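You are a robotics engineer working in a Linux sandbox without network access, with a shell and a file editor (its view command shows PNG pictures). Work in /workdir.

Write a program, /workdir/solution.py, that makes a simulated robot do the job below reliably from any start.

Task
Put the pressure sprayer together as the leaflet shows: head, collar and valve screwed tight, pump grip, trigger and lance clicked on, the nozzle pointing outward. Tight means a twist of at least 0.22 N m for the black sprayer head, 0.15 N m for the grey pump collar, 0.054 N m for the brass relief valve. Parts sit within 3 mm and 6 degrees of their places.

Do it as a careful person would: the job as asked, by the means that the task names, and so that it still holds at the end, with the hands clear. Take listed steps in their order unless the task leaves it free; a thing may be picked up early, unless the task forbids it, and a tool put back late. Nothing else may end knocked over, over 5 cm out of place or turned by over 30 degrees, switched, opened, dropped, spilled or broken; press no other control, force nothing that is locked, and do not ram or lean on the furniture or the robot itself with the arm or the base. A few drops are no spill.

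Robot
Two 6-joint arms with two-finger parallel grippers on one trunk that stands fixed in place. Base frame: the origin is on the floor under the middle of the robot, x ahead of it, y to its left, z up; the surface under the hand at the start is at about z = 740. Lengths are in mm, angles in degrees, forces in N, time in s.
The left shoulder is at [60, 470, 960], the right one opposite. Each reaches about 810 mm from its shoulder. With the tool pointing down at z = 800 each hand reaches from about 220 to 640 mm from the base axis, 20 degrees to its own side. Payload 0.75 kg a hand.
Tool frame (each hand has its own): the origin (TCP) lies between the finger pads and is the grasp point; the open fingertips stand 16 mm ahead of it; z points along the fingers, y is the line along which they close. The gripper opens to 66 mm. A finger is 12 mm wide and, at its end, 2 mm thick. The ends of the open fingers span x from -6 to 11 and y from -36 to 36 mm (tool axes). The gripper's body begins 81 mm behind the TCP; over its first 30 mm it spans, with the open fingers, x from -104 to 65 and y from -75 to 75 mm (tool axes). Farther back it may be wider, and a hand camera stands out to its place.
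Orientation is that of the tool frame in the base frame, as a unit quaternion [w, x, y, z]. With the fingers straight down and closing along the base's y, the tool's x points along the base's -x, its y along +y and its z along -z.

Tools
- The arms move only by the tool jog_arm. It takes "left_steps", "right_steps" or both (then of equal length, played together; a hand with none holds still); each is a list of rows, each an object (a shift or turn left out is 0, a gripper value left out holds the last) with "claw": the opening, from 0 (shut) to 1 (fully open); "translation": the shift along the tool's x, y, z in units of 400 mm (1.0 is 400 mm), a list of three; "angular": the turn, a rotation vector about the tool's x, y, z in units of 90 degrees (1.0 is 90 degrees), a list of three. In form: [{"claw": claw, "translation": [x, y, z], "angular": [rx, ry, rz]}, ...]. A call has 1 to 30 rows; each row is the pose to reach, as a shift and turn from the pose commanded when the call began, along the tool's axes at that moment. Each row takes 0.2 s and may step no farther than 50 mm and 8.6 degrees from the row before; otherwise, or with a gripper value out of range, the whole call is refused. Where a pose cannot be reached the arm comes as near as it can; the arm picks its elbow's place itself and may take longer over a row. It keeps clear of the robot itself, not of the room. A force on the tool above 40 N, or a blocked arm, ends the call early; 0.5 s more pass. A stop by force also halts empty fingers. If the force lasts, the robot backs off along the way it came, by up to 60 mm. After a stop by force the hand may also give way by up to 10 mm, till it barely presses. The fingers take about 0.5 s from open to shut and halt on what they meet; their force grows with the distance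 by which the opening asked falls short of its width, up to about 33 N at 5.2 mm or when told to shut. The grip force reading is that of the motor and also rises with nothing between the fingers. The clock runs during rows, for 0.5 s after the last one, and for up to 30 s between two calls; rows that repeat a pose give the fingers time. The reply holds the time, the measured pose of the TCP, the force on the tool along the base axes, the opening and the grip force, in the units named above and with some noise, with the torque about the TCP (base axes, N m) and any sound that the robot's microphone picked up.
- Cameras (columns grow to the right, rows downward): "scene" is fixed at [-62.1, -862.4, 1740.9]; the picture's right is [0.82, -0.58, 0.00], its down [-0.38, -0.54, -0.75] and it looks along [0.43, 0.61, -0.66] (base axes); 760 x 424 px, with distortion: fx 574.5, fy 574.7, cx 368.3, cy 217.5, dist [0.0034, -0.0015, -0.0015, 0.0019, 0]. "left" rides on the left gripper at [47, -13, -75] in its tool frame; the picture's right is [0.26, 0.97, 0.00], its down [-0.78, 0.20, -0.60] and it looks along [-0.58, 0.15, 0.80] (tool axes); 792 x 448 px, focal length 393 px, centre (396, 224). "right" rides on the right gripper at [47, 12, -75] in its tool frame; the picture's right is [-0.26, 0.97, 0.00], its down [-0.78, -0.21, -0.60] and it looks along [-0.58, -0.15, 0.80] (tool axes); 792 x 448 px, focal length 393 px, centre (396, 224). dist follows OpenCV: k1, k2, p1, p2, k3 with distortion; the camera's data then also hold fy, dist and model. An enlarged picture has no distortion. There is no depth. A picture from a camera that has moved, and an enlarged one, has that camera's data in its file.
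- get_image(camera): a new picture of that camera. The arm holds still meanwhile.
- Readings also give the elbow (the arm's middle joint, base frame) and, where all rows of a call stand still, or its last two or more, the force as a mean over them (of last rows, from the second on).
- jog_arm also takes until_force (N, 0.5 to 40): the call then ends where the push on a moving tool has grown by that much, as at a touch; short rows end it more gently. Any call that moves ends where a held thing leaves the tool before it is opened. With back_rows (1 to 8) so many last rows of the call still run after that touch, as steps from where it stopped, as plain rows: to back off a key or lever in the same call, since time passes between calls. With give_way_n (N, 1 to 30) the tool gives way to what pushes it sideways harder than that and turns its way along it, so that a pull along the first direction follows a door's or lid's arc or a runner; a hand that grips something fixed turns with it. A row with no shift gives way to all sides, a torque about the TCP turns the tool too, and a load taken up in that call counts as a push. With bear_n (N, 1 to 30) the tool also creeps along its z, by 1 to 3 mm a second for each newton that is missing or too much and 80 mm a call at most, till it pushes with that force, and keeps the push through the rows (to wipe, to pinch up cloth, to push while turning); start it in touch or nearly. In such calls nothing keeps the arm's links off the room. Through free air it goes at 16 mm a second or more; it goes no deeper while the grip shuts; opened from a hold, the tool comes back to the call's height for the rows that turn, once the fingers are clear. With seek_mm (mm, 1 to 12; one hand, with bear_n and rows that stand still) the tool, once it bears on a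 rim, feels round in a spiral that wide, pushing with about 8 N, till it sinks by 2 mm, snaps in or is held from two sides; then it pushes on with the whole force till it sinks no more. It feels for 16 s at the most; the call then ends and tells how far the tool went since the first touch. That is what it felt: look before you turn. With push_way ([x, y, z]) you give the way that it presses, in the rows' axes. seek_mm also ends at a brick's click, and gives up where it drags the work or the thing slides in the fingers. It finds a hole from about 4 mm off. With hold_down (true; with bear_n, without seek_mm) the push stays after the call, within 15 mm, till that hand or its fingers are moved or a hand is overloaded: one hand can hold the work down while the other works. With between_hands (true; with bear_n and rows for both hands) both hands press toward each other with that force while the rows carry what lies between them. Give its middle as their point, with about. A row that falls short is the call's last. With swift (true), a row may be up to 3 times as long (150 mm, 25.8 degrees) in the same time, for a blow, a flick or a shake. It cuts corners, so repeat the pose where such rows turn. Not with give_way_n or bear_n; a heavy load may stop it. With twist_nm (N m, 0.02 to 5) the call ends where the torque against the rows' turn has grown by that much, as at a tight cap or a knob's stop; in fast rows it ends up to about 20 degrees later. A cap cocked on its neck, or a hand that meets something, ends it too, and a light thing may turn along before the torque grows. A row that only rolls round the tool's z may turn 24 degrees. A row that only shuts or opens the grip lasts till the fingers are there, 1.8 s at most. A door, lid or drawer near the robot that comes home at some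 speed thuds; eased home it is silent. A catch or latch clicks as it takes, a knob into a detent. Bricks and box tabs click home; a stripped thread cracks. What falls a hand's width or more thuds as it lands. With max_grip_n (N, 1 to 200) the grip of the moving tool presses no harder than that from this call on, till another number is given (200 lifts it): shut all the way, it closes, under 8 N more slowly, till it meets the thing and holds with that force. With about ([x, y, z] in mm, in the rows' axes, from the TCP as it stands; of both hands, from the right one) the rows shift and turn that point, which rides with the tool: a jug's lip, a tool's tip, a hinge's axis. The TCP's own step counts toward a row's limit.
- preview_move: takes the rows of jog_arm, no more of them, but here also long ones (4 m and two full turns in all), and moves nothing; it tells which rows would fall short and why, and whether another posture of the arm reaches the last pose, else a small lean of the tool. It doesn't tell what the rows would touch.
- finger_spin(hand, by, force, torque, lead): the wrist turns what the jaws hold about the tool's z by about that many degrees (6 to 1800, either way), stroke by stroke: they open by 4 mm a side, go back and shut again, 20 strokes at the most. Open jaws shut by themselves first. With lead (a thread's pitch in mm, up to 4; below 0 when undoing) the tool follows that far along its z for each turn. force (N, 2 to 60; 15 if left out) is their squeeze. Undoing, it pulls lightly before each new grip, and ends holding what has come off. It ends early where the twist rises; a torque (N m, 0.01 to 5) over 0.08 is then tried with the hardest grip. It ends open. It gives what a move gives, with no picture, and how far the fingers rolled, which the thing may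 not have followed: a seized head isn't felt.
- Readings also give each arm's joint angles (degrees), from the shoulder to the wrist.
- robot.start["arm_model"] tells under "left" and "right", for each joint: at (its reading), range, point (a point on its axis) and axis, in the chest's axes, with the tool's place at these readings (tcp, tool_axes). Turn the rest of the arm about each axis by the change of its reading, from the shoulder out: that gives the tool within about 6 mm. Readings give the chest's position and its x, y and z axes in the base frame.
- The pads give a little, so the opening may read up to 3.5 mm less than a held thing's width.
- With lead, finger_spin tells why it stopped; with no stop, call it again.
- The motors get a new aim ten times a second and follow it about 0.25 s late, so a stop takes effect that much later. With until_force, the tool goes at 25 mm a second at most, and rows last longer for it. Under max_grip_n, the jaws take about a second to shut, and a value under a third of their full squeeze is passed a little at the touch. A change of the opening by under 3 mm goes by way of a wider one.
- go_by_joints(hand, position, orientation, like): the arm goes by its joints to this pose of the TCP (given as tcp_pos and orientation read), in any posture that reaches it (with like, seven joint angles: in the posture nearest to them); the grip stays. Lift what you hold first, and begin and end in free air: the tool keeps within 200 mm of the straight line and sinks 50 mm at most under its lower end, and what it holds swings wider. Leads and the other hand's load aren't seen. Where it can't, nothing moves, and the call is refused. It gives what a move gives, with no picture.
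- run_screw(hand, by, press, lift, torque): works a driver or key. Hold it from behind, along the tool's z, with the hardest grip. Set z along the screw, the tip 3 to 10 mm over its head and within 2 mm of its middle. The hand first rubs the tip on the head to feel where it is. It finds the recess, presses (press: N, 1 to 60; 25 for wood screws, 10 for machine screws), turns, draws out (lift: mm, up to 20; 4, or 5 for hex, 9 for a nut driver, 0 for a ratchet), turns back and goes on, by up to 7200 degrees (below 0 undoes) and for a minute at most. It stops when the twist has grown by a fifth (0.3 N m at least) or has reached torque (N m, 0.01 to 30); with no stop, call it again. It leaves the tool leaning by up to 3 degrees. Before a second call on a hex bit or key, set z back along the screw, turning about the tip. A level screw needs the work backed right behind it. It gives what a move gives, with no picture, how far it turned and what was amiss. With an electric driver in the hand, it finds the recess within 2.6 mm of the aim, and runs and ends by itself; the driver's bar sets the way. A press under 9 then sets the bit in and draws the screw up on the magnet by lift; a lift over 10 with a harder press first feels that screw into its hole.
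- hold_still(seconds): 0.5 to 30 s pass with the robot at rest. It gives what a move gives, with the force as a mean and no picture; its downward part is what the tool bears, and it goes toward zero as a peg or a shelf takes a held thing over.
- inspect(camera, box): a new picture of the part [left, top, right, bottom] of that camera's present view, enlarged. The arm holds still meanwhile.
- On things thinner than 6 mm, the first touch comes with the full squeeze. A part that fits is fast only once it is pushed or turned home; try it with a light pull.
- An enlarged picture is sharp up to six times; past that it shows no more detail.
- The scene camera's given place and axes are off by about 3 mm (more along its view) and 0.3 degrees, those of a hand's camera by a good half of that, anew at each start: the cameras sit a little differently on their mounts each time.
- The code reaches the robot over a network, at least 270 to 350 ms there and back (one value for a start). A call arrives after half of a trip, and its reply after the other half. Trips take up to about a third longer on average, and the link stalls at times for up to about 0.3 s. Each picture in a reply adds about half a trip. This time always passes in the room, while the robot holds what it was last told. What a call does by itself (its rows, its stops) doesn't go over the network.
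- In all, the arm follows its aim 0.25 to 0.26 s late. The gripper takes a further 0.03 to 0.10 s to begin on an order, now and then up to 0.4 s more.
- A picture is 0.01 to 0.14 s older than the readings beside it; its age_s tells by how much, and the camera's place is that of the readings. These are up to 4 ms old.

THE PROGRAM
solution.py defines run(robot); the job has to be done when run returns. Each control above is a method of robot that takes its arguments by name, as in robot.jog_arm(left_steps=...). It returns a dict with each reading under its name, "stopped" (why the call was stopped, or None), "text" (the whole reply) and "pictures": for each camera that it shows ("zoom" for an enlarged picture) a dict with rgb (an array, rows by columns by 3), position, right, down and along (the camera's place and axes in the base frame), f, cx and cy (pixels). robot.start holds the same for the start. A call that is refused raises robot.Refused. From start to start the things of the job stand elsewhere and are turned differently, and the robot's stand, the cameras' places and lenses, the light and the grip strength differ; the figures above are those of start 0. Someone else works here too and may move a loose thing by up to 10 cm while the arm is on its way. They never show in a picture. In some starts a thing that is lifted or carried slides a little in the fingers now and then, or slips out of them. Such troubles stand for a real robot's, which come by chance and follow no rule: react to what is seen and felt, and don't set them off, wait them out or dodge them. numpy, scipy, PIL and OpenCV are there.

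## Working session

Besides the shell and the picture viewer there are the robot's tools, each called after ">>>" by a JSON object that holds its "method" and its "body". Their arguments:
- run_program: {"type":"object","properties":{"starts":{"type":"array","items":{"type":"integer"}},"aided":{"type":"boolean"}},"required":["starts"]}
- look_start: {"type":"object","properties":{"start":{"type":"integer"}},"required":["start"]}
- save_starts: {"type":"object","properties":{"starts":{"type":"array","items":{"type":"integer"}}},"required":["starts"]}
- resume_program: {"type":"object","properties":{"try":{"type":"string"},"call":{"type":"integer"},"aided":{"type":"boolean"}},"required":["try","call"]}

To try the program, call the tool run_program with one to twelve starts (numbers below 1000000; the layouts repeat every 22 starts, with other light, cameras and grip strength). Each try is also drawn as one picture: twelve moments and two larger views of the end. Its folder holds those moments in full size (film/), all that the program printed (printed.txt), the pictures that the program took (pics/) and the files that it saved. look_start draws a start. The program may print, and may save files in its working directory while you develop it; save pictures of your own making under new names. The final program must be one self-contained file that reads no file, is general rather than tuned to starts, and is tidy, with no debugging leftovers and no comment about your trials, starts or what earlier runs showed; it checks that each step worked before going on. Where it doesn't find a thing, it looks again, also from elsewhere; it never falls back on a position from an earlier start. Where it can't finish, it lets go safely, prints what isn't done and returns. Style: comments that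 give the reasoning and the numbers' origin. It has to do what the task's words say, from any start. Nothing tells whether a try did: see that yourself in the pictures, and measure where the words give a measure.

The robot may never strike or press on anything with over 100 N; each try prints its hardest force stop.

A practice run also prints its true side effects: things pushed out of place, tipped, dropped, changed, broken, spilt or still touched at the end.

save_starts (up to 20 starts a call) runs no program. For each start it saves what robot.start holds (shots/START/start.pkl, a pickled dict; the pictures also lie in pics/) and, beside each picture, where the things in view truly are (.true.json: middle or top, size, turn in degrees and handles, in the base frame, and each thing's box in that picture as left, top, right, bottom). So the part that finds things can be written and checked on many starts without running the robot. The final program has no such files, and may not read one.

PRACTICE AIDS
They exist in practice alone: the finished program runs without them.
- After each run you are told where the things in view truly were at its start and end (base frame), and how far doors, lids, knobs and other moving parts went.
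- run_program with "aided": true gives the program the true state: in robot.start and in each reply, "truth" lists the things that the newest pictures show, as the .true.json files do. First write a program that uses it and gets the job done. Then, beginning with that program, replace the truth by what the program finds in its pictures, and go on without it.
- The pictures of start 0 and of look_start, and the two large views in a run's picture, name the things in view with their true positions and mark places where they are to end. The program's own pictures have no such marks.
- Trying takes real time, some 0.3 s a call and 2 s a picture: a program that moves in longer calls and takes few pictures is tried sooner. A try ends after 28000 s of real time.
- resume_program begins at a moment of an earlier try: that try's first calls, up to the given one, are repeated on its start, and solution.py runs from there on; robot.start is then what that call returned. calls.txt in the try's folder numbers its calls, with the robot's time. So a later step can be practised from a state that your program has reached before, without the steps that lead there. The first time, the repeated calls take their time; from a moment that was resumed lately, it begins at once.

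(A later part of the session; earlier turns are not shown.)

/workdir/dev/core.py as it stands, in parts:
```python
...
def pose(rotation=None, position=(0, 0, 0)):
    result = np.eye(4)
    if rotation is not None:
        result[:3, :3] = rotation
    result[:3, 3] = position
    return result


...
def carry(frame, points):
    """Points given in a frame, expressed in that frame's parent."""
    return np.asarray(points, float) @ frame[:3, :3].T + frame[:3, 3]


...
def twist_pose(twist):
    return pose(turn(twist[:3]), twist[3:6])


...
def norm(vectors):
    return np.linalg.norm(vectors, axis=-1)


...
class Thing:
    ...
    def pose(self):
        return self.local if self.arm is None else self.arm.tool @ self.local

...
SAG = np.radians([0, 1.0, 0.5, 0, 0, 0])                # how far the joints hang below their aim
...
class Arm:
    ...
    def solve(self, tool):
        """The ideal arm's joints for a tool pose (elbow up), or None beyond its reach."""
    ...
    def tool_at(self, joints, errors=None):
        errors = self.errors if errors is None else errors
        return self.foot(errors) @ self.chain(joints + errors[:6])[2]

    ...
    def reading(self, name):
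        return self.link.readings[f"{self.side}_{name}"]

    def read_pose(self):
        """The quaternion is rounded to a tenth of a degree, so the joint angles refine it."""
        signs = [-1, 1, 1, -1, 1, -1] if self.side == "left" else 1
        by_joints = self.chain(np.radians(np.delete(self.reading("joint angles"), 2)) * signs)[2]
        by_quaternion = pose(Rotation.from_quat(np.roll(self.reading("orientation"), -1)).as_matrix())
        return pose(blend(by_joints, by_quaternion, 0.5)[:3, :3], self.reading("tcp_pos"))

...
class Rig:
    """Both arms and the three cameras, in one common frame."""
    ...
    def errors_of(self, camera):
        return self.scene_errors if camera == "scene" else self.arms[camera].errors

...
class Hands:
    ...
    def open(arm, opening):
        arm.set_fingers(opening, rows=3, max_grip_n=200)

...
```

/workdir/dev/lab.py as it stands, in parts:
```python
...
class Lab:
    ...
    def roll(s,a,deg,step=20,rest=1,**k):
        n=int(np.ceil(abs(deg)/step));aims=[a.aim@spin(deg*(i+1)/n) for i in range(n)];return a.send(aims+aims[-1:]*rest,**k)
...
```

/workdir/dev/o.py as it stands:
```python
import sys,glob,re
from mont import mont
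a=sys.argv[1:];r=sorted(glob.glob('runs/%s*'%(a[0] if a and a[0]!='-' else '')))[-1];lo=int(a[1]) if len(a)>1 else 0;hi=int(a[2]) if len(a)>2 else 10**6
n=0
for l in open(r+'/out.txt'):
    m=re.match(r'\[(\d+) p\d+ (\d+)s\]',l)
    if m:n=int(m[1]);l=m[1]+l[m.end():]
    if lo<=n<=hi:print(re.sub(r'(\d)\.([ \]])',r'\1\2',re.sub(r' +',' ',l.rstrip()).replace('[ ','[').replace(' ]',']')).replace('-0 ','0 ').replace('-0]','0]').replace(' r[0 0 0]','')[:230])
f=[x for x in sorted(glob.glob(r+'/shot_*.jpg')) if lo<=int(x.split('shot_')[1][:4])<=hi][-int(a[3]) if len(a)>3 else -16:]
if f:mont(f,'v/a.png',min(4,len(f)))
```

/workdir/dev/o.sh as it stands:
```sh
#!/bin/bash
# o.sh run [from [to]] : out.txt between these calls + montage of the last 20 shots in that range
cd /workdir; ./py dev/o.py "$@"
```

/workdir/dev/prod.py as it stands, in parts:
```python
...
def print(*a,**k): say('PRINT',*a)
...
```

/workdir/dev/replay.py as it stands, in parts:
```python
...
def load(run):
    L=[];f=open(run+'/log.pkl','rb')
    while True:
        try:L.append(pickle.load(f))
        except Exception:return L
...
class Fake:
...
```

```bash
cd /workdir && cat dev/hook.py | cut -c1-240 | head -70 && cat > dev/forces.py <<'E'
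"""forces.py RUN... : per part the highest force readings; forces.py RUN FROM TO: lead and force per call"""
from replay import *
import re
def leads(run):
    L=load(run);st=L[0][2];st=dict(st);st['pictures']={c:dict(p,rgb=np.zeros((448,792,3),np.uint8)) for c,p in st['pictures'].items()}
    rig=Rig(Fake(st));out=[]
    for i,(n,k,r) in enumerate(L[1:],1):
        if 'left_tcp_pos' not in r:continue
        rig.link.readings=r
        for s,a in rig.arms.items():
            if n=='go_by_joints' and k['hand']==s:a.aim=pose(Rotation.from_quat(np.roll(k['orientation'],-1)).as_matrix(),k['position'])
            elif n=='jog_arm' and s+'_steps' in k:
                w=k[s+'_steps'][-1];a.aim=a.aim@twist_pose(np.r_[np.array(w['angular'])*np.pi/2,np.array(w['translation'])*400])
                if r['stopped']:a.aim=a.read_pose()
            else:continue
            q=a.solve(a.aim)
            if q is None or a.joints is None:continue
            out.append((i,s,np.degrees(q-a.joints+SAG),np.array(a.reading('force')),np.degrees(a.joints),a.read_pose()[:3,3],a.width,len(k.get(s+'_steps',[])),r['text']))
    return out
if __name__=='__main__':
  if len(sys.argv)==4 and sys.argv[2].isdigit():
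    for i,s,l,f,q,p,w,n,t in leads('runs/'+sys.argv[1]):
        if int(sys.argv[2])<=i<=int(sys.argv[3]):print(i,s[0],'n%d'%n,'lead',' '.join('%.1f'%v for v in l),'F',' '.join('%.0f'%v for v in f),'p',' '.join('%.1f'%v for v in p),'w%.1f'%w,t.partition('heard:')[2][:20].strip())
  else:
    for run in sys.argv[1:]:
        O=leads(run);F=np.array([norm(o[3]) for o in O]);Ld=np.array([o[2] for o in O]);early=np.array([o[0]<60 for o in O])
        print(run[-7:],'F pct',np.percentile(F,[50,90,97]).round(0),'early max %.0f'%F[early].max(),'lead 10/90',np.percentile(Ld,10,axis=0).round(1)[:5],np.percentile(Ld,90,axis=0).round(1)[:5],'>22:',[o[0] for o in O if norm(o[3])>22][:14])
E
./py dev/forces.py runs/038*
```

```text
# ---- dev hooks ----
import sys, pickle, time, builtins
np.set_printoptions(suppress=True,precision=2,linewidth=190)
_t0=time.time();_out=open('out.txt','w',buffering=1);_log=open('log.pkl','wb');_st={'n':0,'pic':0,'truth':{},'t':0}
def say(*a): builtins.print('[%d p%d %.0fs]'%(_st['n'],time.time()-_t0,_st['t']),*a,file=_out)
def short(r): return ' | '.join(l for l in r['text'].split('\n') if not l.startswith(('left_','right_','chest','t:','taken')) and 'stops so far' not in l and 'joints allow' not in l and 'times; it has' not in l)
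class Spy:
    def __init__(s,robot):
        s._r=robot;s.start=robot.start;s.Refused=robot.Refused;s._rec('start',{},robot.start)
    def _rec(s,name,k,r):
        _st['t']=r.get('t',_st['t'])
        for t in r.get('truth') or []: _st['truth'][t['name']]=dict(t,n=_st['n'])
        d={a:b for a,b in r.items() if a not in('pictures','left','right','scene','zoom')}
        d['pictures']={c:dict({a:b for a,b in p.items() if a!='rgb'},file='%03d_%s.png'%(_st['pic'],c)) for c,p in r.get('pictures',{}).items()}
        pickle.dump((name,k,d),_log);_log.flush()
    def __getattr__(s,name):
        def f(**k):
            _st['n']+=1;r=getattr(s._r,name)(**k)
            if r.get('pictures'):_st['pic']+=1
            s._rec(name,k,r)
            if short(r) or r['stopped']:say('  <',name,r['stopped'] or '',short(r))
            return r
        return f
def truth(n):
    for k,t in _st['truth'].items():
        if n in k:return t
def tsay(*ns): say('  TRUE',*['%s %s y%d t%d%s;'%(n,[int(v) for v in truth(n)['centre']],truth(n)['yaw'],truth(n)['tilt'],'' if truth(n)['n']==_st['n'] else '(old)') for n in ns if truth(n)])
import os,glob,json
def _key(start): return '%d_%d_%d'%tuple(np.round(np.array(start['pictures']['scene']['position'])*10))
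def state_of(rig,W): return dict(err={c:rig.errors_of(c).copy() for c in rig.first},arms={s:(a.aim,a.slack,a.opening,a.load and a.load.name) for s,a in rig.arms.items()},
    things={t.name:t.local for t in [*W.parts.values(),*W.fixtures.values()]})
def restore(rig,W,S,arms=True):
    for c,e in S['err'].items():rig.errors_of(c)[:]=e
    for t in [*W.parts.values(),*W.fixtures.values()]:t.local=S['things'][t.name]
    if arms:
        for s,a in rig.arms.items():
            a.aim,a.slack,a.opening,l=S['arms'][s];a.load=l and W.parts[l]
            if l:a.load.arm=a
def checkpoint(label,rig,W,extra=None):
    pickle.dump(dict(state_of(rig,W),n=_st['n'],start=_st['start'],extra=extra),open('cp_%s.pkl'%label,'wb'));say('CHECKPOINT',label,'call',_st['n'])
def begin(robot,resume=None):
    """rig, world, extra; from a checkpoint or the cache"""
    spy=Spy(robot);W=World()
    if resume:
        S=pickle.load(open('/workdir/runs/%s/cp_%s.pkl'%resume,'rb'));now=spy.start;spy.start=pickle.load(open(S['start'],'rb'));rig=Rig(spy)
        _st.update(n=S['n'],start=S['start']);restore(rig,W,S)
        if 'left_tcp_pos' in now:rig.link.readings=now
        else:rig.link.call('hold_still',seconds=.5)
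        return rig,W,S['extra']
    rig=Rig(spy);f='/workdir/cache/'+_key(robot.start);_st['start']=f+'_start.pkl';pickle.dump({k:v for k,v in robot.start.items()},open(_st['start'],'wb'))
    for arm in rig.arms.values():
        q=arm.joints_for(mirrored(arm,*PARKED));arm.follow([q]);arm.go(q)
    if os.path.exists(f+'.pkl'):restore(rig,W,pickle.load(open(f+'.pkl','rb')),False);return rig,W,None
    V=[rig.look('scene')]+[rig.zoom('scene',P,190) for P in ([800,-150,860],[520,250,750],[520,-250,750])]
    for arm in rig.arms.values():
        for s in SURVEY:arm.follow([arm.joints_for(mirrored(arm,*s))],rest=1);V.append(rig.look(arm.side))
        arm.follow([arm.joints_for(mirrored(arm,*PARKED))])
    V=[v for v in V if v];n,pts=calibrate(rig,V);tints=[Tints(v) for v in V];W.find_board(tints);pts=pts[W.on_table(pts)];level(rig,V,pts,W.ground(pts));W.fit_board(V)
    say(n,[(n,round(W.find(W.parts[n],tints),2)) for n in 'flask head seal rod lance barrel strainer grip collar trigger valve'.split()])
    pickle.dump(state_of(rig,W),open(f+'.pkl','wb'));return rig,W,None
_shots=[]
def shot(view,things,occ,label='',focus=None,rad=None,size=300,frame=None):
    if view is None:return
    import copy
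    view=copy.copy(view)
    if frame is not None:view.frame=frame
    c=carry(things[0].pose_in(view),things[0].middle) if focus is None else focus;u,d=view.project(c);r=(rad or things[0].radius*1.2)*view.focal/d;s=size/2/r
    sg=-1 if view.frame[2,1]>0 else 1
    M=np.array([[sg*s,0,size/2-sg*s*u[0]],[0,sg*s,size/2-sg*s*u[1]]]);src=np.ascontiguousarray(view.rgb[:,:,::-1])
start66 F pct [ 5. 11. 15.] early max 15 lead 10/90 [-0.3 -1.  -0.5 -0.1 -0.4] [0.3 1.2 0.7 0.3 0.3] >22: []
start67 F pct [ 6. 13. 16.] early max 14 lead 10/90 [-0.3 -1.  -0.5 -0.2 -0.3] [0.3 1.1 0.6 0.3 0.3] >22: []
start68 F pct [10. 34. 38.] early max 14 lead 10/90 [-0.3 -0.2 -0.5 -0.2 -0.6] [2.1 3.9 1.7 0.4 0.1] >22: [154, 157, 158, 159, 160, 161, 162, 163, 164, 165, 166, 167, 168, 171]
start69 F pct [ 5. 13. 15.] early max 16 lead 10/90 [-0.3 -1.  -0.5 -0.3 -0.4] [0.3 1.1 0.7 0.3 0.3] >22: []
start70 F pct [ 5. 13. 16.] early max 15 lead 10/90 [-0.2 -1.  -0.4 -0.5 -0.5] [0.3 0.8 0.8 0.2 0.2] >22: [665, 666]
start71 F pct [ 5. 13. 17.] early max 17 lead 10/90 [-0.4 -0.8 -0.6 -0.5 -0.5] [0.2 0.9 0.6 0.3 0.3] >22: [368, 369, 370]
start73 F pct [ 5. 13. 16.] early max 19 lead 10/90 [-0.3 -1.  -0.5 -0.2 -0.4] [0.2 1.1 0.8 0.3 0.3] >22: []
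start76 F pct [ 6. 14. 19.] early max 17 lead 10/90 [-0.3 -1.  -0.5 -0.4 -0.4] [0.4 1.4 0.9 0.2 0.4] >22: [166, 167, 168, 169, 172, 173, 174, 175, 176, 177, 178, 179, 180, 181]
start83 F pct [ 5. 14. 17.] early max 18 lead 10/90 [-0.4 -0.9 -0.5 -0.3 -0.4] [0.3 1.3 0.7 0.4 0.4] >22: [882, 891, 902]
start84 F pct [ 5. 12. 16.] early max 17 lead 10/90 [-0.2 -0.9 -0.5 -0.1 -0.4] [0.3 1.2 0.7 0.4 0.2] >22: []
start86 F pct [ 6. 12. 15.] early max 14 lead 10/90 [-0.3 -1.  -0.6 -0.3 -0.4] [0.2 1.  0.8 0.2 0.4] >22: []
start87 F pct [ 6. 13. 15.] early max 14 lead 10/90 [-0.3 -1.  -0.6 -0.3 -0.4] [0.2 1.2 0.9 0.3 0.3] >22: []
```

```bash
cd /workdir && ./py dev/forces.py 038_start68 115 173 | cut -c1-100; echo; ./py dev/forces.py 038_start83 140 157
```

```text
116 l n13 lead -0.0 0.4 0.5 0.0 -0.0 0.3 F 1 -1 2 p 493.8 164.6 821.6 w22.4 
118 l n5 lead -0.4 0.8 0.2 -0.0 0.0 0.3 F 2 -0 3 p 490.2 167.4 791.4 w22.4 
120 l n4 lead -0.3 0.5 -0.3 -0.3 -0.3 0.4 F -8 6 3 p 488.5 167.5 767.5 w22.4 
121 l n3 lead -0.3 -1.0 -0.1 -0.3 -0.3 0.4 F 0 1 -3 p 489.9 166.2 767.9 w22.4 
122 l n2 lead -0.3 -1.1 -0.1 -0.2 -0.2 0.4 F 1 0 -3 p 490.1 165.9 768.3 w22.4 
123 l n2 lead -0.2 -1.2 0.0 -0.3 -0.0 0.5 F 5 -2 -4 p 490.2 165.8 768.9 w22.4 
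124 l n2 lead -0.3 -1.1 -0.1 -0.5 0.2 0.5 F 4 -2 -5 p 491.2 166.3 769.8 w9.0 
125 l n3 lead -0.4 -1.1 0.1 -0.4 0.1 0.3 F 1 0 -1 p 492.5 166.6 770.7 w3.6 
126 l n6 lead -0.2 -0.9 -0.8 0.1 0.4 0.1 F -0 0 -4 p 490.8 165.0 815.3 w3.6 
128 l n16 lead -0.2 -0.5 0.1 0.2 0.1 -0.2 F 5 -8 -0 p 311.0 96.9 950.5 w3.4 
129 r n2 lead -0.1 -0.1 -0.8 0.6 0.0 -0.4 F 0 -0 -5 p 214.7 -99.2 999.2 w66.1 
134 l n5 lead 0.0 0.4 0.7 0.2 -0.4 -0.4 F -0 -2 3 p 308.2 94.4 929.0 w3.6 
135 l n2 lead 0.0 0.4 0.7 0.0 -0.1 -0.2 F 1 0 3 p 308.1 95.9 923.2 w3.6 
138 l n3 lead 0.3 0.2 0.9 0.1 -0.7 -0.3 F 0 -2 4 p 308.3 95.8 918.3 w3.6 
139 l n2 lead 0.3 0.7 0.6 0.0 -0.2 -0.1 F 0 -5 9 p 308.6 95.7 918.1 w3.6 
142 l n3 lead 0.7 1.0 -0.4 -0.1 -0.2 0.5 F -5 8 4 p 309.3 94.8 918.3 w3.6 
143 l n2 lead 0.6 1.0 0.1 0.5 -0.5 0.0 F -7 7 6 p 310.1 94.6 918.5 w3.6 
144 l n2 lead 0.7 1.2 0.2 0.1 -0.4 0.1 F -5 7 8 p 312.1 94.9 919.1 w3.6 
145 l n2 lead 0.7 1.4 0.2 -0.1 -0.2 0.0 F -4 4 10 p 311.8 94.6 919.0 w3.6 
146 l n2 lead 0.6 1.6 0.3 0.3 -0.1 -0.1 F -6 4 10 p 310.5 94.6 918.4 w3.6 
147 l n2 lead 0.8 1.8 0.3 0.2 -0.1 -0.2 F -6 5 13 p 310.7 94.6 918.5 w3.6 
148 l n2 lead 0.8 1.9 0.5 0.4 -0.0 -0.5 F -7 5 15 p 310.8 94.4 918.5 w3.6 
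149 l n2 lead 0.9 2.0 0.6 0.3 -0.1 -0.3 F -5 4 15 p 310.8 94.5 918.5 w3.6 
150 l n2 lead 1.0 2.1 0.7 0.4 -0.1 -0.3 F -6 3 16 p 310.8 94.4 918.5 w3.6 
151 l n2 lead 1.0 2.2 0.9 0.2 -0.1 -0.4 F -5 3 18 p 311.2 94.6 918.6 w3.6 
152 l n3 lead 1.2 2.3 1.1 -0.1 -0.4 -0.1 F -7 2 20 p 311.0 94.5 918.3 w3.4 
153 l n2 lead 1.2 2.5 1.1 0.2 -0.0 -0.7 F -4 -0 21 p 311.1 94.6 918.3 w3.6 
154 l n2 lead 1.2 2.7 1.1 0.2 0.0 -0.4 F -6 2 22 p 311.4 94.7 918.4 w3.6 
157 l n2 lead 1.3 2.8 1.2 0.2 -0.3 -0.1 F -8 5 22 p 311.8 94.7 918.7 w3.6 
158 l n2 lead 1.6 2.9 1.4 -0.2 -0.7 0.4 F -9 7 23 p 311.6 94.6 918.5 w3.4 
159 l n2 lead 1.6 3.0 1.5 0.2 -0.6 -0.2 F -7 3 28 p 312.5 94.4 918.4 w3.6 
160 l n2 lead 1.6 3.2 1.5 0.3 -0.3 -0.3 F -8 4 26 p 313.1 94.6 918.8 w3.6 
161 l n2 lead 1.6 3.3 1.7 0.4 -0.5 -0.5 F -10 7 26 p 313.2 94.7 918.8 w3.6 
162 l n2 lead 2.0 3.4 1.7 -0.4 -0.7 0.2 F -8 2 31 p 312.7 94.4 918.5 w3.4 
163 l n2 lead 2.2 3.6 1.7 -0.5 -0.6 0.5 F -7 0 36 p 312.6 94.4 918.3 w3.4 
164 l n2 lead 2.1 3.8 1.7 -0.0 -0.3 0.2 F -9 3 34 p 312.8 94.4 918.4 w3.4 
165 l n2 lead 2.1 4.0 1.8 0.2 -0.3 0.1 F -9 4 33 p 313.0 94.5 918.5 w3.6 
166 l n2 lead 2.1 4.1 1.8 0.3 -0.2 0.3 F -8 2 34 p 312.9 94.6 918.4 w3.6 
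167 l n2 lead 2.1 4.3 1.8 0.4 -0.1 -0.1 F -10 5 33 p 313.2 94.8 918.5 w3.6 
168 l n2 lead 2.1 4.5 1.8 0.4 -0.1 -0.2 F -10 3 35 p 313.3 94.8 918.5 w3.6 
171 l n2 lead 2.1 4.7 1.9 0.5 -0.2 -0.4 F -12 5 39 p 314.5 94.9 918.8 w3.6 
172 l n2 lead 2.1 4.6 2.3 0.5 -0.6 -0.3 F -10 4 37 p 315.3 95.1 919.1 w3.6 
173 l n3 lead 0.0 1.0 0.5 0.0 0.0 0.0 F -3 5 -1 p 314.4 95.4 919.2 w3.6 

140 l n30 lead 0.2 1.1 -0.6 0.1 0.3 0.2 F -0 -2 2 p 546.2 124.4 1104.7 w21.9 
141 l n10 lead 0.0 0.9 -0.1 -0.2 0.5 0.2 F 1 0 2 p 538.6 306.2 821.8 w21.9 
143 l n5 lead 0.2 0.8 -1.1 -0.1 0.5 0.3 F -9 2 2 p 536.0 304.8 789.6 w21.9 
144 l n2 lead 0.2 0.7 -0.9 -0.1 0.5 0.3 F -6 2 2 p 537.5 306.6 789.2 w21.9 
146 l n4 lead 0.4 0.8 0.2 -0.3 -0.7 0.2 F -9 1 8 p 534.7 306.2 772.7 w21.6 
147 l n2 lead 0.3 1.0 0.1 0.4 -0.6 -0.6 F -5 0 10 p 536.0 306.1 772.3 w22.7 
148 l n2 lead 0.4 1.2 0.1 0.5 -0.7 -0.6 F -11 2 12 p 536.3 306.1 772.3 w22.7 
149 l n2 lead 0.5 1.4 0.2 0.5 -1.0 -0.2 F -7 1 13 p 536.4 306.3 772.5 w22.7 
150 l n2 lead 0.5 1.5 0.2 0.5 -0.9 0.3 F -8 2 16 p 537.2 305.9 772.1 w23.0 
151 l n2 lead 0.8 1.5 0.5 -0.1 -0.9 0.7 F -12 2 16 p 537.4 305.9 772.0 w22.7 
152 l n2 lead 0.8 1.6 0.6 0.1 -0.9 0.4 F -11 1 17 p 537.4 306.1 771.9 w22.7 
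153 l n2 lead 0.8 1.7 0.6 0.5 -0.9 -0.0 F -8 -0 17 p 537.5 306.1 771.8 w22.7 
154 l n2 lead 0.8 1.9 0.6 0.8 -0.8 -0.2 F -3 -1 18 p 537.5 306.1 771.8 w22.7 
155 l n2 lead 0.8 1.9 0.7 0.7 -0.4 -0.2 F -4 -2 18 p 539.5 305.8 772.3 w10.0 
156 l n3 lead 0.8 1.9 0.7 0.5 -0.1 -0.2 F -7 1 17 p 540.4 305.6 772.3 w3.2 
157 l n7 lead 0.2 -1.0 -0.5 0.1 0.1 -0.0 F 0 -0 -4 p 536.2 311.2 801.2 w3.5 
```

```bash
cd /workdir && grep -n "def at_cp" -A8 dev/replay.py | cut -c1-220; cat > dev/t1.py <<'E'
from forces import *
def rig_of(run,cp):
    S=pickle.load(open(run+'/cp_%s.pkl'%cp,'rb'));st=pickle.load(open(S['start'],'rb'));rig=Rig(Fake(st))
    for c,e in S['err'].items():rig.errors_of(c)[:]=e
    return rig,S
for s,calls in ((68,[120,123,125,139,146,154]),(76,[127,130,146,150,155]),(83,[146,148,154]),(66,[128,134]),(69,[128,134]),(70,[134,140]),(73,[121,127,155,161]),(84,[133,139]),(87,[131,137])):
    run='runs/038_start%d'%s;rig,S=rig_of(run,'seal');O={o[0]:o for o in leads(run)}
    print(s,'seal foot z %.1f'%S['things']['seal'][2,3],'strainer top %.1f'%(S['things']['strainer'][2,3]+96),end=' | ')
    for c in calls:
        o=O[c];T=rig.arms[o[1]].tool_at(np.radians(o[4]));print(c,'tip z %.1f Fz %.0f;'%(carry(T,[4,0,16])[2],o[3][2]),end=' ')
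    print()
import itertools
for run in sorted(glob.glob('runs/038*')):
    O=leads(run);F=np.array([o[3][2] for o in O if o[7]>9 and o[6]>60]);print(run[-2:],len(F),np.percentile(F,[0,5,50,95,100]).round(1))
E
./py dev/t1.py
```

```text
78:def at_cp(run,label):
79-    """rig, world and the run's views, with the state of that checkpoint"""
80-    S=pickle.load(open('runs/%s/cp_%s.pkl'%(run,label),'rb'));rig=Rig(Fake(pickle.load(open(S['start'],'rb'))));W=World()
81-    for c,e in S['err'].items():rig.errors_of(c)[:]=e
82-    for t in [*W.parts.values(),*W.fixtures.values()]:t.local=S['things'][t.name]
83-    for s,a in rig.arms.items():
84-        l=S['arms'][s][3]
85-        if l:W.parts[l].arm=a
86-    L=load('runs/'+run);return rig,W,views_of('runs/'+run,L,rig)
68 seal foot z 757.2 strainer top 901.0 | 120 tip z 753.5 Fz 3; 123 tip z 754.9 Fz -4; 125 tip z 756.7 Fz -1; 139 tip z 901.7 Fz 9; 146 tip z 901.9 Fz 10; 154 tip z 901.9 Fz 22; 
76 seal foot z 756.5 strainer top 901.6 | 127 tip z 757.7 Fz 3; 130 tip z 753.7 Fz 1; 146 tip z 902.2 Fz 5; 150 tip z 902.0 Fz 11; 155 tip z 901.9 Fz 14; 
83 seal foot z 753.3 strainer top 901.1 | 146 tip z 755.8 Fz 8; 148 tip z 755.4 Fz 12; 154 tip z 754.9 Fz 18; 
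66 seal foot z 757.2 strainer top 901.2 | 128 tip z 757.2 Fz 6; 134 tip z 757.1 Fz 11; 
69 seal foot z 757.2 strainer top 901.5 | 128 tip z 757.0 Fz 8; 134 tip z 757.6 Fz 10; 
70 seal foot z 756.7 strainer top 901.9 | 134 tip z 757.6 Fz 9; 140 tip z 757.6 Fz 13; 
73 seal foot z 756.3 strainer top 902.2 | 121 tip z 757.1 Fz 8; 127 tip z 756.9 Fz 14; 155 tip z 903.3 Fz 0; 161 tip z 905.2 Fz 3; 
84 seal foot z 756.3 strainer top 901.2 | 133 tip z 757.1 Fz 8; 139 tip z 756.8 Fz 12; 
87 seal foot z 756.3 strainer top 901.8 | 131 tip z 757.2 Fz 7; 137 tip z 757.5 Fz 13; 
66 33 [-4.7 -2.4  0.8  3.4  3.5]
67 32 [-5.2 -3.8  0.2  3.4  3.5]
68 13 [-4.6 -3.5  1.5  3.   3.1]
69 31 [-4.  -3.3  1.4  3.2  3.8]
70 35 [-4.3 -3.9  0.4  3.3  3.6]
71 41 [-4.1 -3.6 -0.3  3.3  3.9]
73 41 [-2.9 -2.5  1.6  3.6  4.1]
76 38 [-4.1 -2.4  0.2  3.3  3.7]
83 38 [-2.4 -2.1  1.2  3.1  4. ]
84 38 [-4.9 -3.2  1.4  3.6  6.4]
86 39 [-4.1 -3.   0.5  3.   3.4]
87 44 [-4.  -2.9  0.8  3.7  4.4]
```

```bash
cd /workdir && cat src/50_fitting.py | sed -n 60,148p; sed -n 60,199p src/55_finding.py
```

```text
        steps, lanes = np.arange(-count - 2, count + 3) * grain, np.arange(-2, 3) * grain
        spots = (self.points[:, None, None] + steps[:, None] * self.normals[:, None, None]
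                 + lanes[:, None, None] * sideways[:, None, None])
        strip = view.sample(spots, grain)                       # point, lane, step, colour
        tone = np.log(strip + 14)       # contrast counts by ratio, except in the noise of the darkest tones
        line = tone.mean(1)
        across = norm(line[:, 2:] - line[:, :-2])
        along = norm(tone[:, 3:].mean(1) - tone[:, :2].mean(1))[:, 1:-1] * 2 / 3
        before, here, after = across[:, :-2], across[:, 1:-1], across[:, 2:]
        clear = here ** 2 / (here ** 2 + 0.07 ** 2 + 6 * along[:, 1:-1] ** 2) * (here / (here + 0.1)) ** 0.5
        clear *= (here > before) & (here >= after)
        offsets = steps[2:-2] + grain * np.clip((after - before) / (4 * here - 2 * after - 2 * before + 1e-9), -1, 1)
        best = np.argsort(-clear * np.exp(-(offsets / steps[-1]) ** 2 / 2), axis=1)[:, :CANDIDATES]
        self.offsets, self.strengths = (np.take_along_axis(a, best, 1) for a in (offsets, clear))

    def matches(self):
        """For each point, from 0 to 1: whether a clear edge lies on it."""
        return (self.strengths * np.exp(-self.offsets ** 2 / (2 * max(0.4, self.grain) ** 2))).max(1, initial=0)


class Fit:
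    """Moves things until their edges lie on those in the views.

    `doubts` gives for each thing the spread of its twist about its middle, in its own axes.
    The first view's camera is taken as true; the others may shift by their play.
    Afterwards `quality` is each thing's share of matched edge, and `sureness` its covariance.
    """

    def __init__(self, views, doubts, things):
        self.views, self.movers = [view for view in views if view is not None], list(doubts)
        self.things = [thing for thing in things if thing not in doubts] + self.movers
        plays = [np.full(3, CAMERA_PLAY[view.camera] if i else 0.01) for i, view in enumerate(self.views)]
        self.spreads = np.concatenate([np.maximum(doubts[thing], 1e-4) for thing in self.movers] + plays)
        self.state, self.random = np.zeros(len(self.spreads)), np.random.default_rng(0)
        self.origins = [thing.local for thing in self.movers], [view.frame for view in self.views]
        reach = max(2.5 * norm(doubts[thing] * np.repeat([thing.radius / 2, 1], 3)) / 1.7 for thing in self.movers)
        reach = min(reach, 16.0) + 1.5
        try:
            while reach > 1.6:
                self.improve(reach, tries=48)
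                reach /= 2
            self.improve(1.2, tries=1)
            self.sightings = self.look(1.2)
        finally:
            for view, frame in zip(self.views, self.origins[1]):
                view.frame = frame
        self.quality, self.sureness = {}, {}
        for i, thing in enumerate(self.movers):
            own = [s for s in self.sightings if s.thing is thing]
            self.quality[thing] = sum(s.matches() @ s.weights for s in own) / (sum(s.weights.sum() for s in own) + 5)
            self.sureness[thing] = self.covariance[6 * i:6 * i + 6, 6 * i:6 * i + 6]

    def look(self, reach):
        return [Sighting(view, thing, self.things, reach) for view in self.views for thing in self.movers]

    def improve(self, reach, tries):
        """Robust least squares from several random beginnings at once; the best end is kept."""
        sightings, blocks = self.look(reach), []
        for s in sightings:
            blocks.append(np.zeros((len(s.points), len(self.state))))
            thing, view = 6 * self.movers.index(s.thing), 6 * len(self.movers) + 3 * self.views.index(s.view)
            blocks[-1][:, thing:thing + 6], blocks[-1][:, view:view + 3] = s.slopes, -s.normals
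        slopes = np.vstack(blocks)
        offsets = np.vstack([s.offsets for s in sightings]).T[:, None].astype(np.float32)
        strengths = np.vstack([s.strengths * s.weights[:, None] for s in sightings]).T[:, None].astype(np.float32)
        finest = np.concatenate([np.full(len(s.points), max(0.25, 0.7 * s.grain)) for s in sightings])
        prior = self.spreads ** -2.0
        steps = self.random.normal(size=(tries, len(prior))) * self.spreads * 1.3
        steps[0] = 0
        steps /= np.maximum(1, np.sqrt(((steps @ slopes.T) ** 2).sum(1) / (len(slopes) + 1)) * 2.5 / reach)[:, None]
        for width in np.geomspace(reach / 3, max(reach / 12, 0.25), 8):
            variance = (np.maximum(width, finest) ** 2).astype(np.float32)
            misses = offsets - (steps @ slopes.T).astype(np.float32)
            likely = strengths * np.exp(np.maximum(-misses ** 2 / (2 * variance), -30))
            total = likely.sum(0) + 0.15                # the chance that the true edge isn't seen
            trust = 0.15 / variance / total             # neighbouring points err together
            pull = (trust * (likely * misses).sum(0)) @ slopes - prior * (self.state + steps)
            curvature = (slopes.T * (trust * likely.sum(0))[:, None]) @ slopes + np.diag(prior)
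            steps = steps + 1.3 * np.linalg.solve(curvature, pull[..., None])[..., 0]
        merit = 0.15 * np.log(likely.max(0, initial=0) + 0.15).sum(1) - (self.state + steps) ** 2 @ prior / 2
        self.state = self.state + steps[merit.argmax()]
        self.covariance = np.linalg.inv(curvature[merit.argmax()])
        twists, shifts = np.split(self.state, [6 * len(self.movers)])
        for thing, origin, twist in zip(self.movers, self.origins[0], twists.reshape(-1, 6)):
            thing.local = origin @ shift(*thing.middle) @ twist_pose(twist) @ shift(*-thing.middle)
        for view, origin, offset in zip(self.views, self.origins[1], shifts.reshape(-1, 3)):
            view.frame = shift(*offset) @ origin


    sums = np.zeros((len(heights), *GRID_CELLS, 2), np.float32)
    for tint in tints:
        view, free = tint.view, tint.free(backdrop)
        for thing in known:
            pixels, depth = view.project(carry(thing.pose_in(view), thing.skin))
            if (depth > 20).any():
                outline = cv2.convexHull(pixels[depth > 20].astype(np.int32))
                cv2.polylines(cv2.fillConvexPoly(free, outline, 0), [outline], True, 0, 5)
        layers = cv2.blur(np.dstack([tint.likeness(colour) * free, free]).astype(np.float32), (3, 3))
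        lens = np.array([[view.focal, 0, view.centre[0]], [0, view.focal, view.centre[1]], [0, 0, 1]])
        for total, height in zip(sums, heights):
            cells = np.array([[0, CELL, GRID_CORNER[0]], [CELL, 0, GRID_CORNER[1]], [0, 0, height], [0, 0, 1]])
            warp = lens @ inverse(view.frame)[:3] @ cells
            ahead = np.add.outer(warp[2, 1] * np.arange(GRID_CELLS[0]), warp[2, 0] * np.arange(GRID_CELLS[1])) > 20 - warp[2, 2]
            seen = cv2.warpPerspective(layers, warp, GRID_CELLS[::-1], flags=cv2.INTER_LINEAR | cv2.WARP_INVERSE_MAP)
            cv2.add(total, seen, total, ahead.view(np.uint8))
    return np.moveaxis(sums[..., 0] / (sums[..., 1] + 0.7), 0, -1)


def best_views(views, thing, things, count):
    """The views that show the thing largest and most whole, from differing sides."""
    points = carry(thing.pose, thing.skin[::len(thing.skin) // 12])
    others = [other for other in things if other is not thing]
    ways = np.array([view.frame[:3, 3] - thing.centre for view in views])
    worth = np.array([in_sight(view, points, others).mean() ** 2 * view.focal for view in views]) / norm(ways)
    chosen = []
    while len(chosen) < count and worth.max() > 0:
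        chosen.append(views[worth.argmax()])
        way, worth[worth.argmax()] = ways[worth.argmax()], 0
        worth *= np.clip(0.3 + norm(unit(ways) - unit(way)), 0, 1)
    return chosen


class World:
    """The parts and the board, and where they are."""

    def __init__(self):
        self.parts = {part.name: part for part in make_parts()}
        self.fixtures = {fixture.name: fixture for fixture in make_fixtures()}
        self.board = self.fixtures["board"]

    @property
    def things(self):
        return [thing for thing in [*self.parts.values(), *self.fixtures.values()] if thing.local is not None]

    def off_board(self, points):
        """How far the points lie outside the board's outline."""
        return (abs(carry(inverse(self.board.local), points)[..., :2]) - self.board.skin[:, :2].max(0)).max(-1)

    def ground(self, points, margin=0.0):
        return TABLE_Z + BOARD_THICKNESS * (self.off_board(points) < margin)

    def clearance(self, spots, ignore):
        """How far, seen from above, each spot is from the things on the table."""
        skins = [carry(thing.pose, thing.skin[::5]) for thing in self.things if thing not in ignore and thing.radius < 150]
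        return np.min([norm(spots[:, None, :2] - skin[:, :2]).min(1) for skin in skins], axis=0)

    def find_board(self, tints):
        """Slides the board's outline over the votes: pale wood inside it, the table's outside."""
        top = TABLE_Z + BOARD_THICKNESS
        votes, best = vote(tints, "board", [top])[..., 0], -np.inf
        cells = np.stack(np.meshgrid(np.arange(-70, 71) * CELL, np.arange(-125, 126) * CELL, 0, indexing="ij"), -1)
        for yaw in np.arange(-12, 12.1, 1.0):
            self.board.local = spin(yaw)
            outside = self.off_board(cells[:, :, 0])
            inner, outer = (-20 < outside) & (outside < -2), (2 < outside) & (outside < 20)
            contrast = cv2.filter2D(votes, -1, inner / inner.sum() - outer / outer.sum(), borderType=cv2.BORDER_REPLICATE)
            if contrast.max() > best:
                cell = np.array(np.unravel_index(contrast.argmax(), contrast.shape))
                best, guess = contrast.max(), shift(*(GRID_CORNER + cell * CELL), top) @ spin(yaw)
        self.board.local = guess

    def fit_board(self, views):
        if Fit(views, {self.board: spread([0, 0, 0.5], np.array([4, 4, 0]))}, []).quality[self.board] < 0.3:
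            raise Trouble("the kit's board is not to be seen")
        for fixture in self.fixtures.values():
            fixture.local = self.board.local

    def on_table(self, points):
        """The table reaches 350 mm from the board's middle towards the robot, and 590 to each side."""
        x, y, _ = np.moveaxis(carry(inverse(self.board.local), points), -1, 0)
        return (x > -340) & (abs(y) < 570) & (x < np.where((y > 80) & (y < 450), 250, 168))

    def guesses(self, part, tints):
        """For each patch of the part's colour, the likeliest ways for it to stand or lie there; the best first."""
        known = [thing for thing in self.things if thing is not part and thing.radius < 150]
        heights = np.arange(TABLE_Z + 2, TABLE_Z + 2 * part.radius + 20, CELL)
        cells = np.stack(np.meshgrid(*map(np.arange, GRID_CELLS), 0, indexing="ij"), -1) * CELL + np.r_[GRID_CORNER, 0]
        backdrop = self.on_table if part.colour == "pale" else None     # the wall and the leaflet are pale too
        votes = vote(tints, part.colour, heights, known, backdrop) * self.on_table(cells)
        heat = cv2.GaussianBlur((votes ** 3).sum(2), (0, 0), part.radius / CELL / 4)
        inside, around = part.probes()
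        reach = np.linspace(-1, 1, 13) * (part.radius / 2.5 + 6)
        patches = []
        for _ in range(4):
            cell, found = np.array(np.unravel_index(heat.argmax(), heat.shape)), []
            cv2.circle(heat, cell[::-1].tolist(), int(part.radius / CELL / 2 + 4), 0, -1)
            spots = np.array(list(itertools.product(reach, reach, [0]))) + np.r_[GRID_CORNER + cell * CELL, 0]
            spots[:, 2] = self.ground(spots)
            for rest in part.rests(4 if part.turned else 14):
                means = []
                for probes in (inside, around):
                    index = ((spots[:, None] + carry(rest, probes) - np.r_[GRID_CORNER, heights[0]]) / CELL).round()
                    means.append(votes.take(np.ravel_multi_index(index.astype(int).T, votes.shape, "clip")).mean(0))
                merit = means[0] - 0.7 * means[1]
                found.append((merit.max() * (1.25 if rest[2, 2] > 0.99 else 1), shift(*spots[merit.argmax()]) @ rest))
            patches.append(sorted(found, key=lambda guess: -guess[0])[:8])
        patches.sort(key=lambda found: -found[0][0])
        return [[frame for merit, frame in found if merit > max(0.6 * found[0][0], 0.02)] for found in patches]

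    def try_pose(self, part, frame, views, doubt=3.0):
        """Fits the part from this guess, and returns how well it matches."""
        part.local, part.arm = frame, None
        views = best_views(views, part, self.things, 5)
        if not views:
            return 0.0
        # A part stands square unless it lies on its side or on the board's edge.
        outside = self.off_board(carry(frame, part.skin))
        lean = 0.5 if abs(frame[2, 2]) > 0.999 and (outside.max() < -4 or outside.min() > 4) else 9.0
        doubts = {part: spread([lean, lean, 0 if part.turned else 6], np.array([doubt, doubt, 2.5]))}
        return Fit(views, doubts, self.things).quality[part]

    def find(self, part, tints):
        """Looks for the part in these views. Returns how well it matches where it was put."""
        views, best = [tint.view for tint in tints], (0.0, None)
        if part.name in HOLDERS:
            best = self.try_pose(part, self.board.local @ HOLDERS[part.name], views, 1.5), part.local
        for guesses in self.guesses(part, tints) if best[0] < FOUND else []:
            for rank, guess in enumerate(guesses):
                quality = self.try_pose(part, guess, views) - 0.004 * rank
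                if quality > best[0]:
                    best = quality, part.local
                if rank == 0 and quality > FOUND + 0.15 and part.local[2, 2] > 0.99 and part.turned:
                    break
            if best[0] > FOUND + 0.1:
                break
        part.local = best[1] if best[0] > FOUND else None
        return best[0]
```

```bash
cd /workdir && dev/o.sh 038_start70 560 668 16 | cut -c1-170 | tail -60
```

```text
598 CHECKPOINT valve call 598
598 .turn_sprayer(100)
608 ..watch(L 300 20 ignore=[collar,flask,strainer,seal,head,barrel,rod,collar,grip]) -> az-38 el23 d297
610 ....fit() -> [head] head q0.64 d[-0.6 -0.2 0.3] r[0 0 0.1] rl
610 ...locate([R,L]) -> [304.7 -33.4 740.3] y174 true [299.0, -33.0, 815.0] y-38 t0 true [317.0, -35.0, 907.0] y174 t0
610 ...fit() -> [collar,head] collar q0.67 d[-0.7 -0.5 0.1] r[0.1 0.4 0] head q0.63 d[-0.8 -0.4 0.3] rl
610 ..look() -> 0.00 true [299.0, -33.0, 937.0] y30 t0
614 ..strokes(103.05) -> M0.08
616 ....fit() -> [head] head q0.70 d[-0.5 -1 0.1] r[0 0 4.6] rl
616 ...locate([R,L]) -> [304.9 -33.4 740.1] y76 true [299.0, -32.0, 815.0] y-136 t0 true [295.0, -49.0, 907.0] y75 t0
616 ...fit() -> [collar,head] collar q0.68 d[-0.1 -0.1 0.1] r[-0.6 0.5 0] head q0.71 d[-0.3 -0.1 0.2] r[0 0 0.1] rl
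616 ..look() -> 0.00 true [299.0, -32.0, 937.0] y-69 t0
617 face(valve) -> y76 cpu37
617 plans plan(r c0.7 h16 pitch70 roll0 yaw-90) plan(r c0.7 h16 pitch70 roll0 yaw-105) cpu2
617 grasp(valve)
618 < jog_arm stopped in row 17 (right hand): the held thing left the tool; the commanded pose is now the measured one heard: thud | stopped in row 17 (right hand): the h
618 .!! travel(R) Trouble the right arm was stopped in row 17 (right hand): the held thing left the tool; the commanded pose is now the measured one
618 PRINT valve: the right arm was stopped in row 17 (right hand): the held thing left the tool; the commanded pose is now the measured one
618 recover(valve regrasp=False)
625 .is_on_sprayer(valve)
625 .is_on_sprayer -> False
625 .confirm(valve)
626 ..watch(R 198.64 45 [valve]) -> az81 el45 d200
628 ..watch(R 198.64 45 [valve]) -> az155 el44 d204
629 ..fit() -> valve q0.17 d[-1.7 -2.8 -3.2] r[0.7 -3.7 0] rr
629 .confirm -> False
629 .seek(valve)
630 ..watch(R 300 55) -> az154 el55 d290
632 ..watch(R 300 55) -> az79 el56 d303
634 ..find(valve) -> 0.42 cpu2
634 ..confirm(valve)
635 ...watch(R 198.64 45 [valve]) -> az82 el46 d203
637 ...watch(R 198.64 45 [valve]) -> az155 el45 d204
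638 ...fit() -> [valve] valve q0.76 d[-0.2 0.6 -0.2] r[0.6 0.3 0] rr
638 ..confirm -> True
638 .seek -> [424.2 -153 757.3] t90 true [420.0, -152.0, 757.0] y-88 t90 cpu3
638 face(valve) -> y76 cpu37
638 plans plan(r c3.0 h16 pitch20 roll180 yaw150) plan(r c3.5 h16 pitch10 roll180 yaw165) cpu2
638 grasp(valve)
641 .fit() -> [valve] valve q0.76 d[-0.5 -0.5 -0.2] r[0 0.3 0] r
643 .fit() -> [valve] valve q0.75 d[0.3 0 -0.3] r[0 0.1 0] r
646 grasp -> plan(r c3.0 h16 pitch20 roll180 yaw150) w14.5 q[46 35 101 -25 33 65]
647 hold_over(R)
648 .fit() -> [valve] valve q0.69 d[0.2 -0.5 -0.2] r[0.1 -0.5 0] r
651 .watch(L 220 20 [valve]) -> az6 el24 d216
653 ..fit() -> head q0.10 d[1.1 0.5 0.3] r[0 0 -0.7] lr
653 ..search(head) -> False head q0.15 d[1.7 -1.3 0.6] r[0 0 0.6] lr
653 ..fit() -> flask q0.10 d[-8.1 7.4 -0.2] lr
653 ..seek()
654 ...watch(L 380 35) -> az8 el34 d373
656 ...watch(L 380 35) -> az-52 el35 d379
658 ...find(flask) -> 0.65 cpu3
658 ..!! seek() Lost the sprayer lies on its side
658 PRINT Stopped, because the sprayer lies on its side. Not done: valve, trigger, lance.
658 finish()
661 .put_aside(R)
661 ..put(R)
664 ...fit() -> [valve] valve q0.68 d[-0.2 1.5 1.6] r[-0.7 -0.5 0] r
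667 < jog_arm stopped in row 3 (right hand): the force on the tool passed its limit at 41 N (the readings are from after the stop); the commanded pose is now the measured
667 ...!! settle(R tries=3) Trouble the right arm was stopped in row 3 (right hand): the force on the tool passed its limit at 41 N (the readings are from after the stop)
```

```bash
cd /workdir && dev/o.sh 038_start83 850 925 16 | cut -c1-170 | tail -52; ./py dev/forces.py 038_start83 872 903
```

```text
851 ....fit() -> [head] head q0.54 d[-2.1 -0.8 -0.2] r[0 0 3.2] lr
851 ....search(head) -> True head q0.54 d[0 0 -0.1] lr cpu2
851 ...locate([L,R]) -> [299.1 148.6 739.7] y-57 true [299.0, 149.0, 815.0] y-134 t0 true [289.0, 164.0, 907.0] y-57 t0 cpu2
851 ...fit() -> [collar,head] collar q0.57 d[0.3 0.6 0] r[0.1 -0.1 0] head q0.56 d[0.1 0.2 0.4] r[0 0 -0.1] lr
851 ..look() -> 0.00 true [299.0, 149.0, 937.0] y-148 t0 cpu3
859 ..strokes(37.93) -> M0.01
861 ....fit() -> [head] head q0.52 d[0.1 -2.5 0] r[0 0 3.2] lr
861 ...locate([L,R]) -> [297.8 148.7 740] y-92 true [299.0, 150.0, 815.0] y-168 t0 true [299.0, 168.0, 907.0] y-92 t0
861 ...fit() -> [collar,head] collar q0.61 d[-0.1 0.5 -0.2] r[-0.4 0.1 0] head q0.55 d[-0.5 0.2 0.2] r[0 0 0.2] lr
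861 ..look() -> 0.00 true [299.0, 150.0, 937.0] y178 t0
862 face(lance) -> y-92 cpu10
862 plans plan(r c1.6 h26 pitch60 roll0 yaw0) plan(r c2.4 h26 pitch70 roll0 yaw0) cpu0
862 grasp(lance)
864 .fit() -> [lance] lance q0.64 d[0.8 0 0.1] r[0.2 -0.5 -0.2] r
871 .fit() -> [lance] lance q0.67 d[0.1 -0.2 0.2] r[-0.2 -0.2 -0.3] r
881 grasp -> plan(r c1.6 h26 pitch60 roll0 yaw0) w17.8 q[15 62 44 32 66 -80]
882 hold_over(R)
883 .fit() -> [lance] lance q0.45 d[0.5 -0.7 -0.1] r[-0.5 1.3 0.9] r
885 < jog_arm stopped in row 4 (right hand): the force on the tool passed its limit at 40 N (the readings are from after the stop); the commanded pose is now the measured
885 .!! travel(R) Trouble the right arm was stopped in row 4 (right hand): the force on the tool passed its limit at 40 N (the readings are from after the stop); the comm
885 PRINT lance: the right arm was stopped in row 4 (right hand): the force on the tool passed its limit at 40 N (the readings are from after the stop); the commanded pos
885 recover(lance regrasp=False)
893 .watch(L 330 ignore=[flask,strainer,seal,head,barrel,rod,collar,grip,valve,trigger]) -> az-53 el23 d330
894 ..fit() -> [head] head q0.56 d[-2.5 -1.5 -1.2] r[0 0 0.6] l
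894 .locate([L,R]) -> [296.9 151.6 738.8] y-91 true [299.0, 150.0, 815.0] y-168 t0 true [299.0, 168.0, 907.0] y-92 t0
894 hold_over(R)
895 .fit() -> [lance] lance q0.50 d[1.1 -1.1 -1.5] r[1.3 2.7 -0.4] r
896 < jog_arm stopped in row 7 (right hand): the force on the tool passed its limit at 40 N (the readings are from after the stop); the commanded pose is now the measured
896 .!! travel(R) Trouble the right arm was stopped in row 7 (right hand): the force on the tool passed its limit at 40 N (the readings are from after the stop); the comm
896 PRINT lance: the right arm was stopped in row 7 (right hand): the force on the tool passed its limit at 40 N (the readings are from after the stop); the commanded pos
896 recover(lance regrasp=True)
903 < go_by_joints stopped (right hand): the force on the tool passed its limit at 40 N (the readings are from after the stop); the commanded pose is now the measured one
904 .watch(L 330 ignore=[flask,strainer,seal,head,barrel,rod,collar,grip,valve,trigger]) -> az-53 el23 d330
905 ..fit() -> [head] head q0.57 d[-0.4 -0.1 -1.1] l
905 .locate([L,R]) -> [296.9 152 738.9] y-91 true [299.0, 150.0, 815.0] y-168 t0 true [299.0, 168.0, 907.0] y-92 t0
905 .put_aside(R)
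905 ..put(R)
908 ...fit() -> lance q0.26 d[-0.8 -3.1 0.3] r[2.5 -3.6 2.6] r
908 ...search(lance) -> True lance q0.51 d[-0.8 0.4 -0.7] r[-1.2 -0.2 0.3] r
912 ...settle(R tries=3) -> miss[0 -4.6 -1.9] 0.4deg
915 ...release(R)
918 face(lance) -> y-91
918 plans plan(r c1.0 h26 pitch60 roll0 yaw0) plan(r c1.5 h26 pitch70 roll0 yaw0) cpu0
918 grasp(lance)
922 .fit() -> lance q0.27 d[0.2 0.8 -0.1] r[-0.2 0.1 -1.6] r
923 .seek(lance)
924 ..watch(R 300 55) -> az-11 el56 d296
872 r n4 lead 0.2 0.3 -0.2 0.5 -0.4 -0.1 F -15 -4 3 p 632.3 -213.9 793.3 w33.5 
873 r n2 lead 0.1 0.4 -0.3 0.5 -0.4 -0.1 F -13 -5 2 p 631.9 -213.6 791.7 w33.5 
874 r n2 lead 0.1 0.3 -0.1 0.0 -0.4 -0.1 F -3 -1 2 p 633.0 -213.5 791.7 w33.5 
875 r n2 lead 0.1 0.2 -0.4 0.1 0.1 -0.1 F -6 -1 1 p 632.2 -214.8 789.1 w33.5 
876 r n3 lead 0.1 -1.1 -0.2 0.3 -0.2 -0.1 F 6 2 -3 p 632.4 -215.3 789.7 w33.5 
877 r n2 lead 0.1 -1.0 -0.2 0.3 -0.3 -0.0 F -1 1 -2 p 631.7 -213.8 790.8 w33.5 
878 r n2 lead 0.1 -0.9 -0.4 -0.2 0.1 0.2 F 15 4 -3 p 634.0 -213.8 791.1 w33.5 
879 r n2 lead 0.1 -1.0 -0.1 -0.1 -0.3 0.1 F 3 1 -3 p 632.0 -214.4 791.2 w33.5 
880 r n2 lead 0.2 -0.8 -0.5 0.3 0.3 0.2 F 13 3 -4 p 632.9 -215.6 791.0 w20.8 
881 r n3 lead 0.3 -0.8 -0.3 0.1 -0.6 0.6 F 8 2 -4 p 631.1 -216.2 791.8 w17.8 
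882 r n6 lead -0.2 -4.2 -1.9 -0.0 0.3 0.7 F 18 5 -14 p 617.8 -218.6 792.1 w15.1 
884 l n15 lead 0.3 0.0 0.4 -0.0 0.1 0.5 F 5 3 2 p 300.5 602.2 1064.9 w55.6 
885 r n20 lead 0.0 1.0 0.5 0.0 0.0 0.0 F 5 7 0 p 598.8 -182.0 792.1 w14.6 
887 l n1 lead 0.0 0.0 0.0 -0.1 -0.1 0.0 F -3 -0 -2 p 300.1 602.2 1064.8 w55.6 
888 l n3 lead -0.0 -0.0 0.1 -0.1 -0.0 0.1 F -3 -1 -2 p 300.2 602.5 1065.0 w64.8 
889 l n0 lead 0.0 0.1 -0.0 -0.0 0.0 0.1 F 3 2 -1 p 300.2 602.4 1065.4 w64.8 
890 r n2 lead 0.2 0.0 -0.0 -0.0 -0.3 0.1 F -7 2 0 p 598.9 -184.1 793.1 w14.6 
891 r n6 lead 1.1 -4.3 0.1 0.3 -0.5 0.3 F 21 10 -22 p 595.6 -197.0 801.8 w14.6 
892 r n0 lead -0.2 -0.3 -0.4 0.5 0.3 0.1 F 7 1 2 p 593.5 -197.3 795.5 w14.6 
893 l n13 lead -1.9 1.0 0.5 1.1 -1.0 -1.8 F 2 1 4 p 169.1 326.6 999.7 w64.8 
896 r n20 lead 0.0 1.0 0.5 0.0 0.0 0.0 F -2 1 -2 p 539.7 -113.6 795.7 w14.6 
898 l n1 lead -1.8 0.6 0.1 1.1 -0.9 -1.8 F 1 1 -2 p 168.8 328.8 1000.6 w64.8 
899 l n3 lead -1.2 0.9 0.1 0.3 -0.8 -1.0 F 1 2 -3 p 169.1 329.3 1001.4 w64.8 
900 l n0 lead 0.1 0.9 0.0 -0.3 -0.1 0.1 F 1 1 1 p 168.5 330.3 1003.9 w64.8 
901 r n2 lead 0.1 0.0 -0.1 -0.1 0.1 0.2 F 13 9 -4 p 540.1 -114.0 796.2 w14.6 
902 r n6 lead 0.1 -4.0 -1.5 -0.1 0.9 0.4 F 26 16 -24 p 531.4 -119.8 801.1 w14.6 
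903 r n0 lead -0.1 -0.0 -0.4 0.2 0.4 0.1 F 1 1 -1 p 530.8 -120.0 798.5 w14.6 
```

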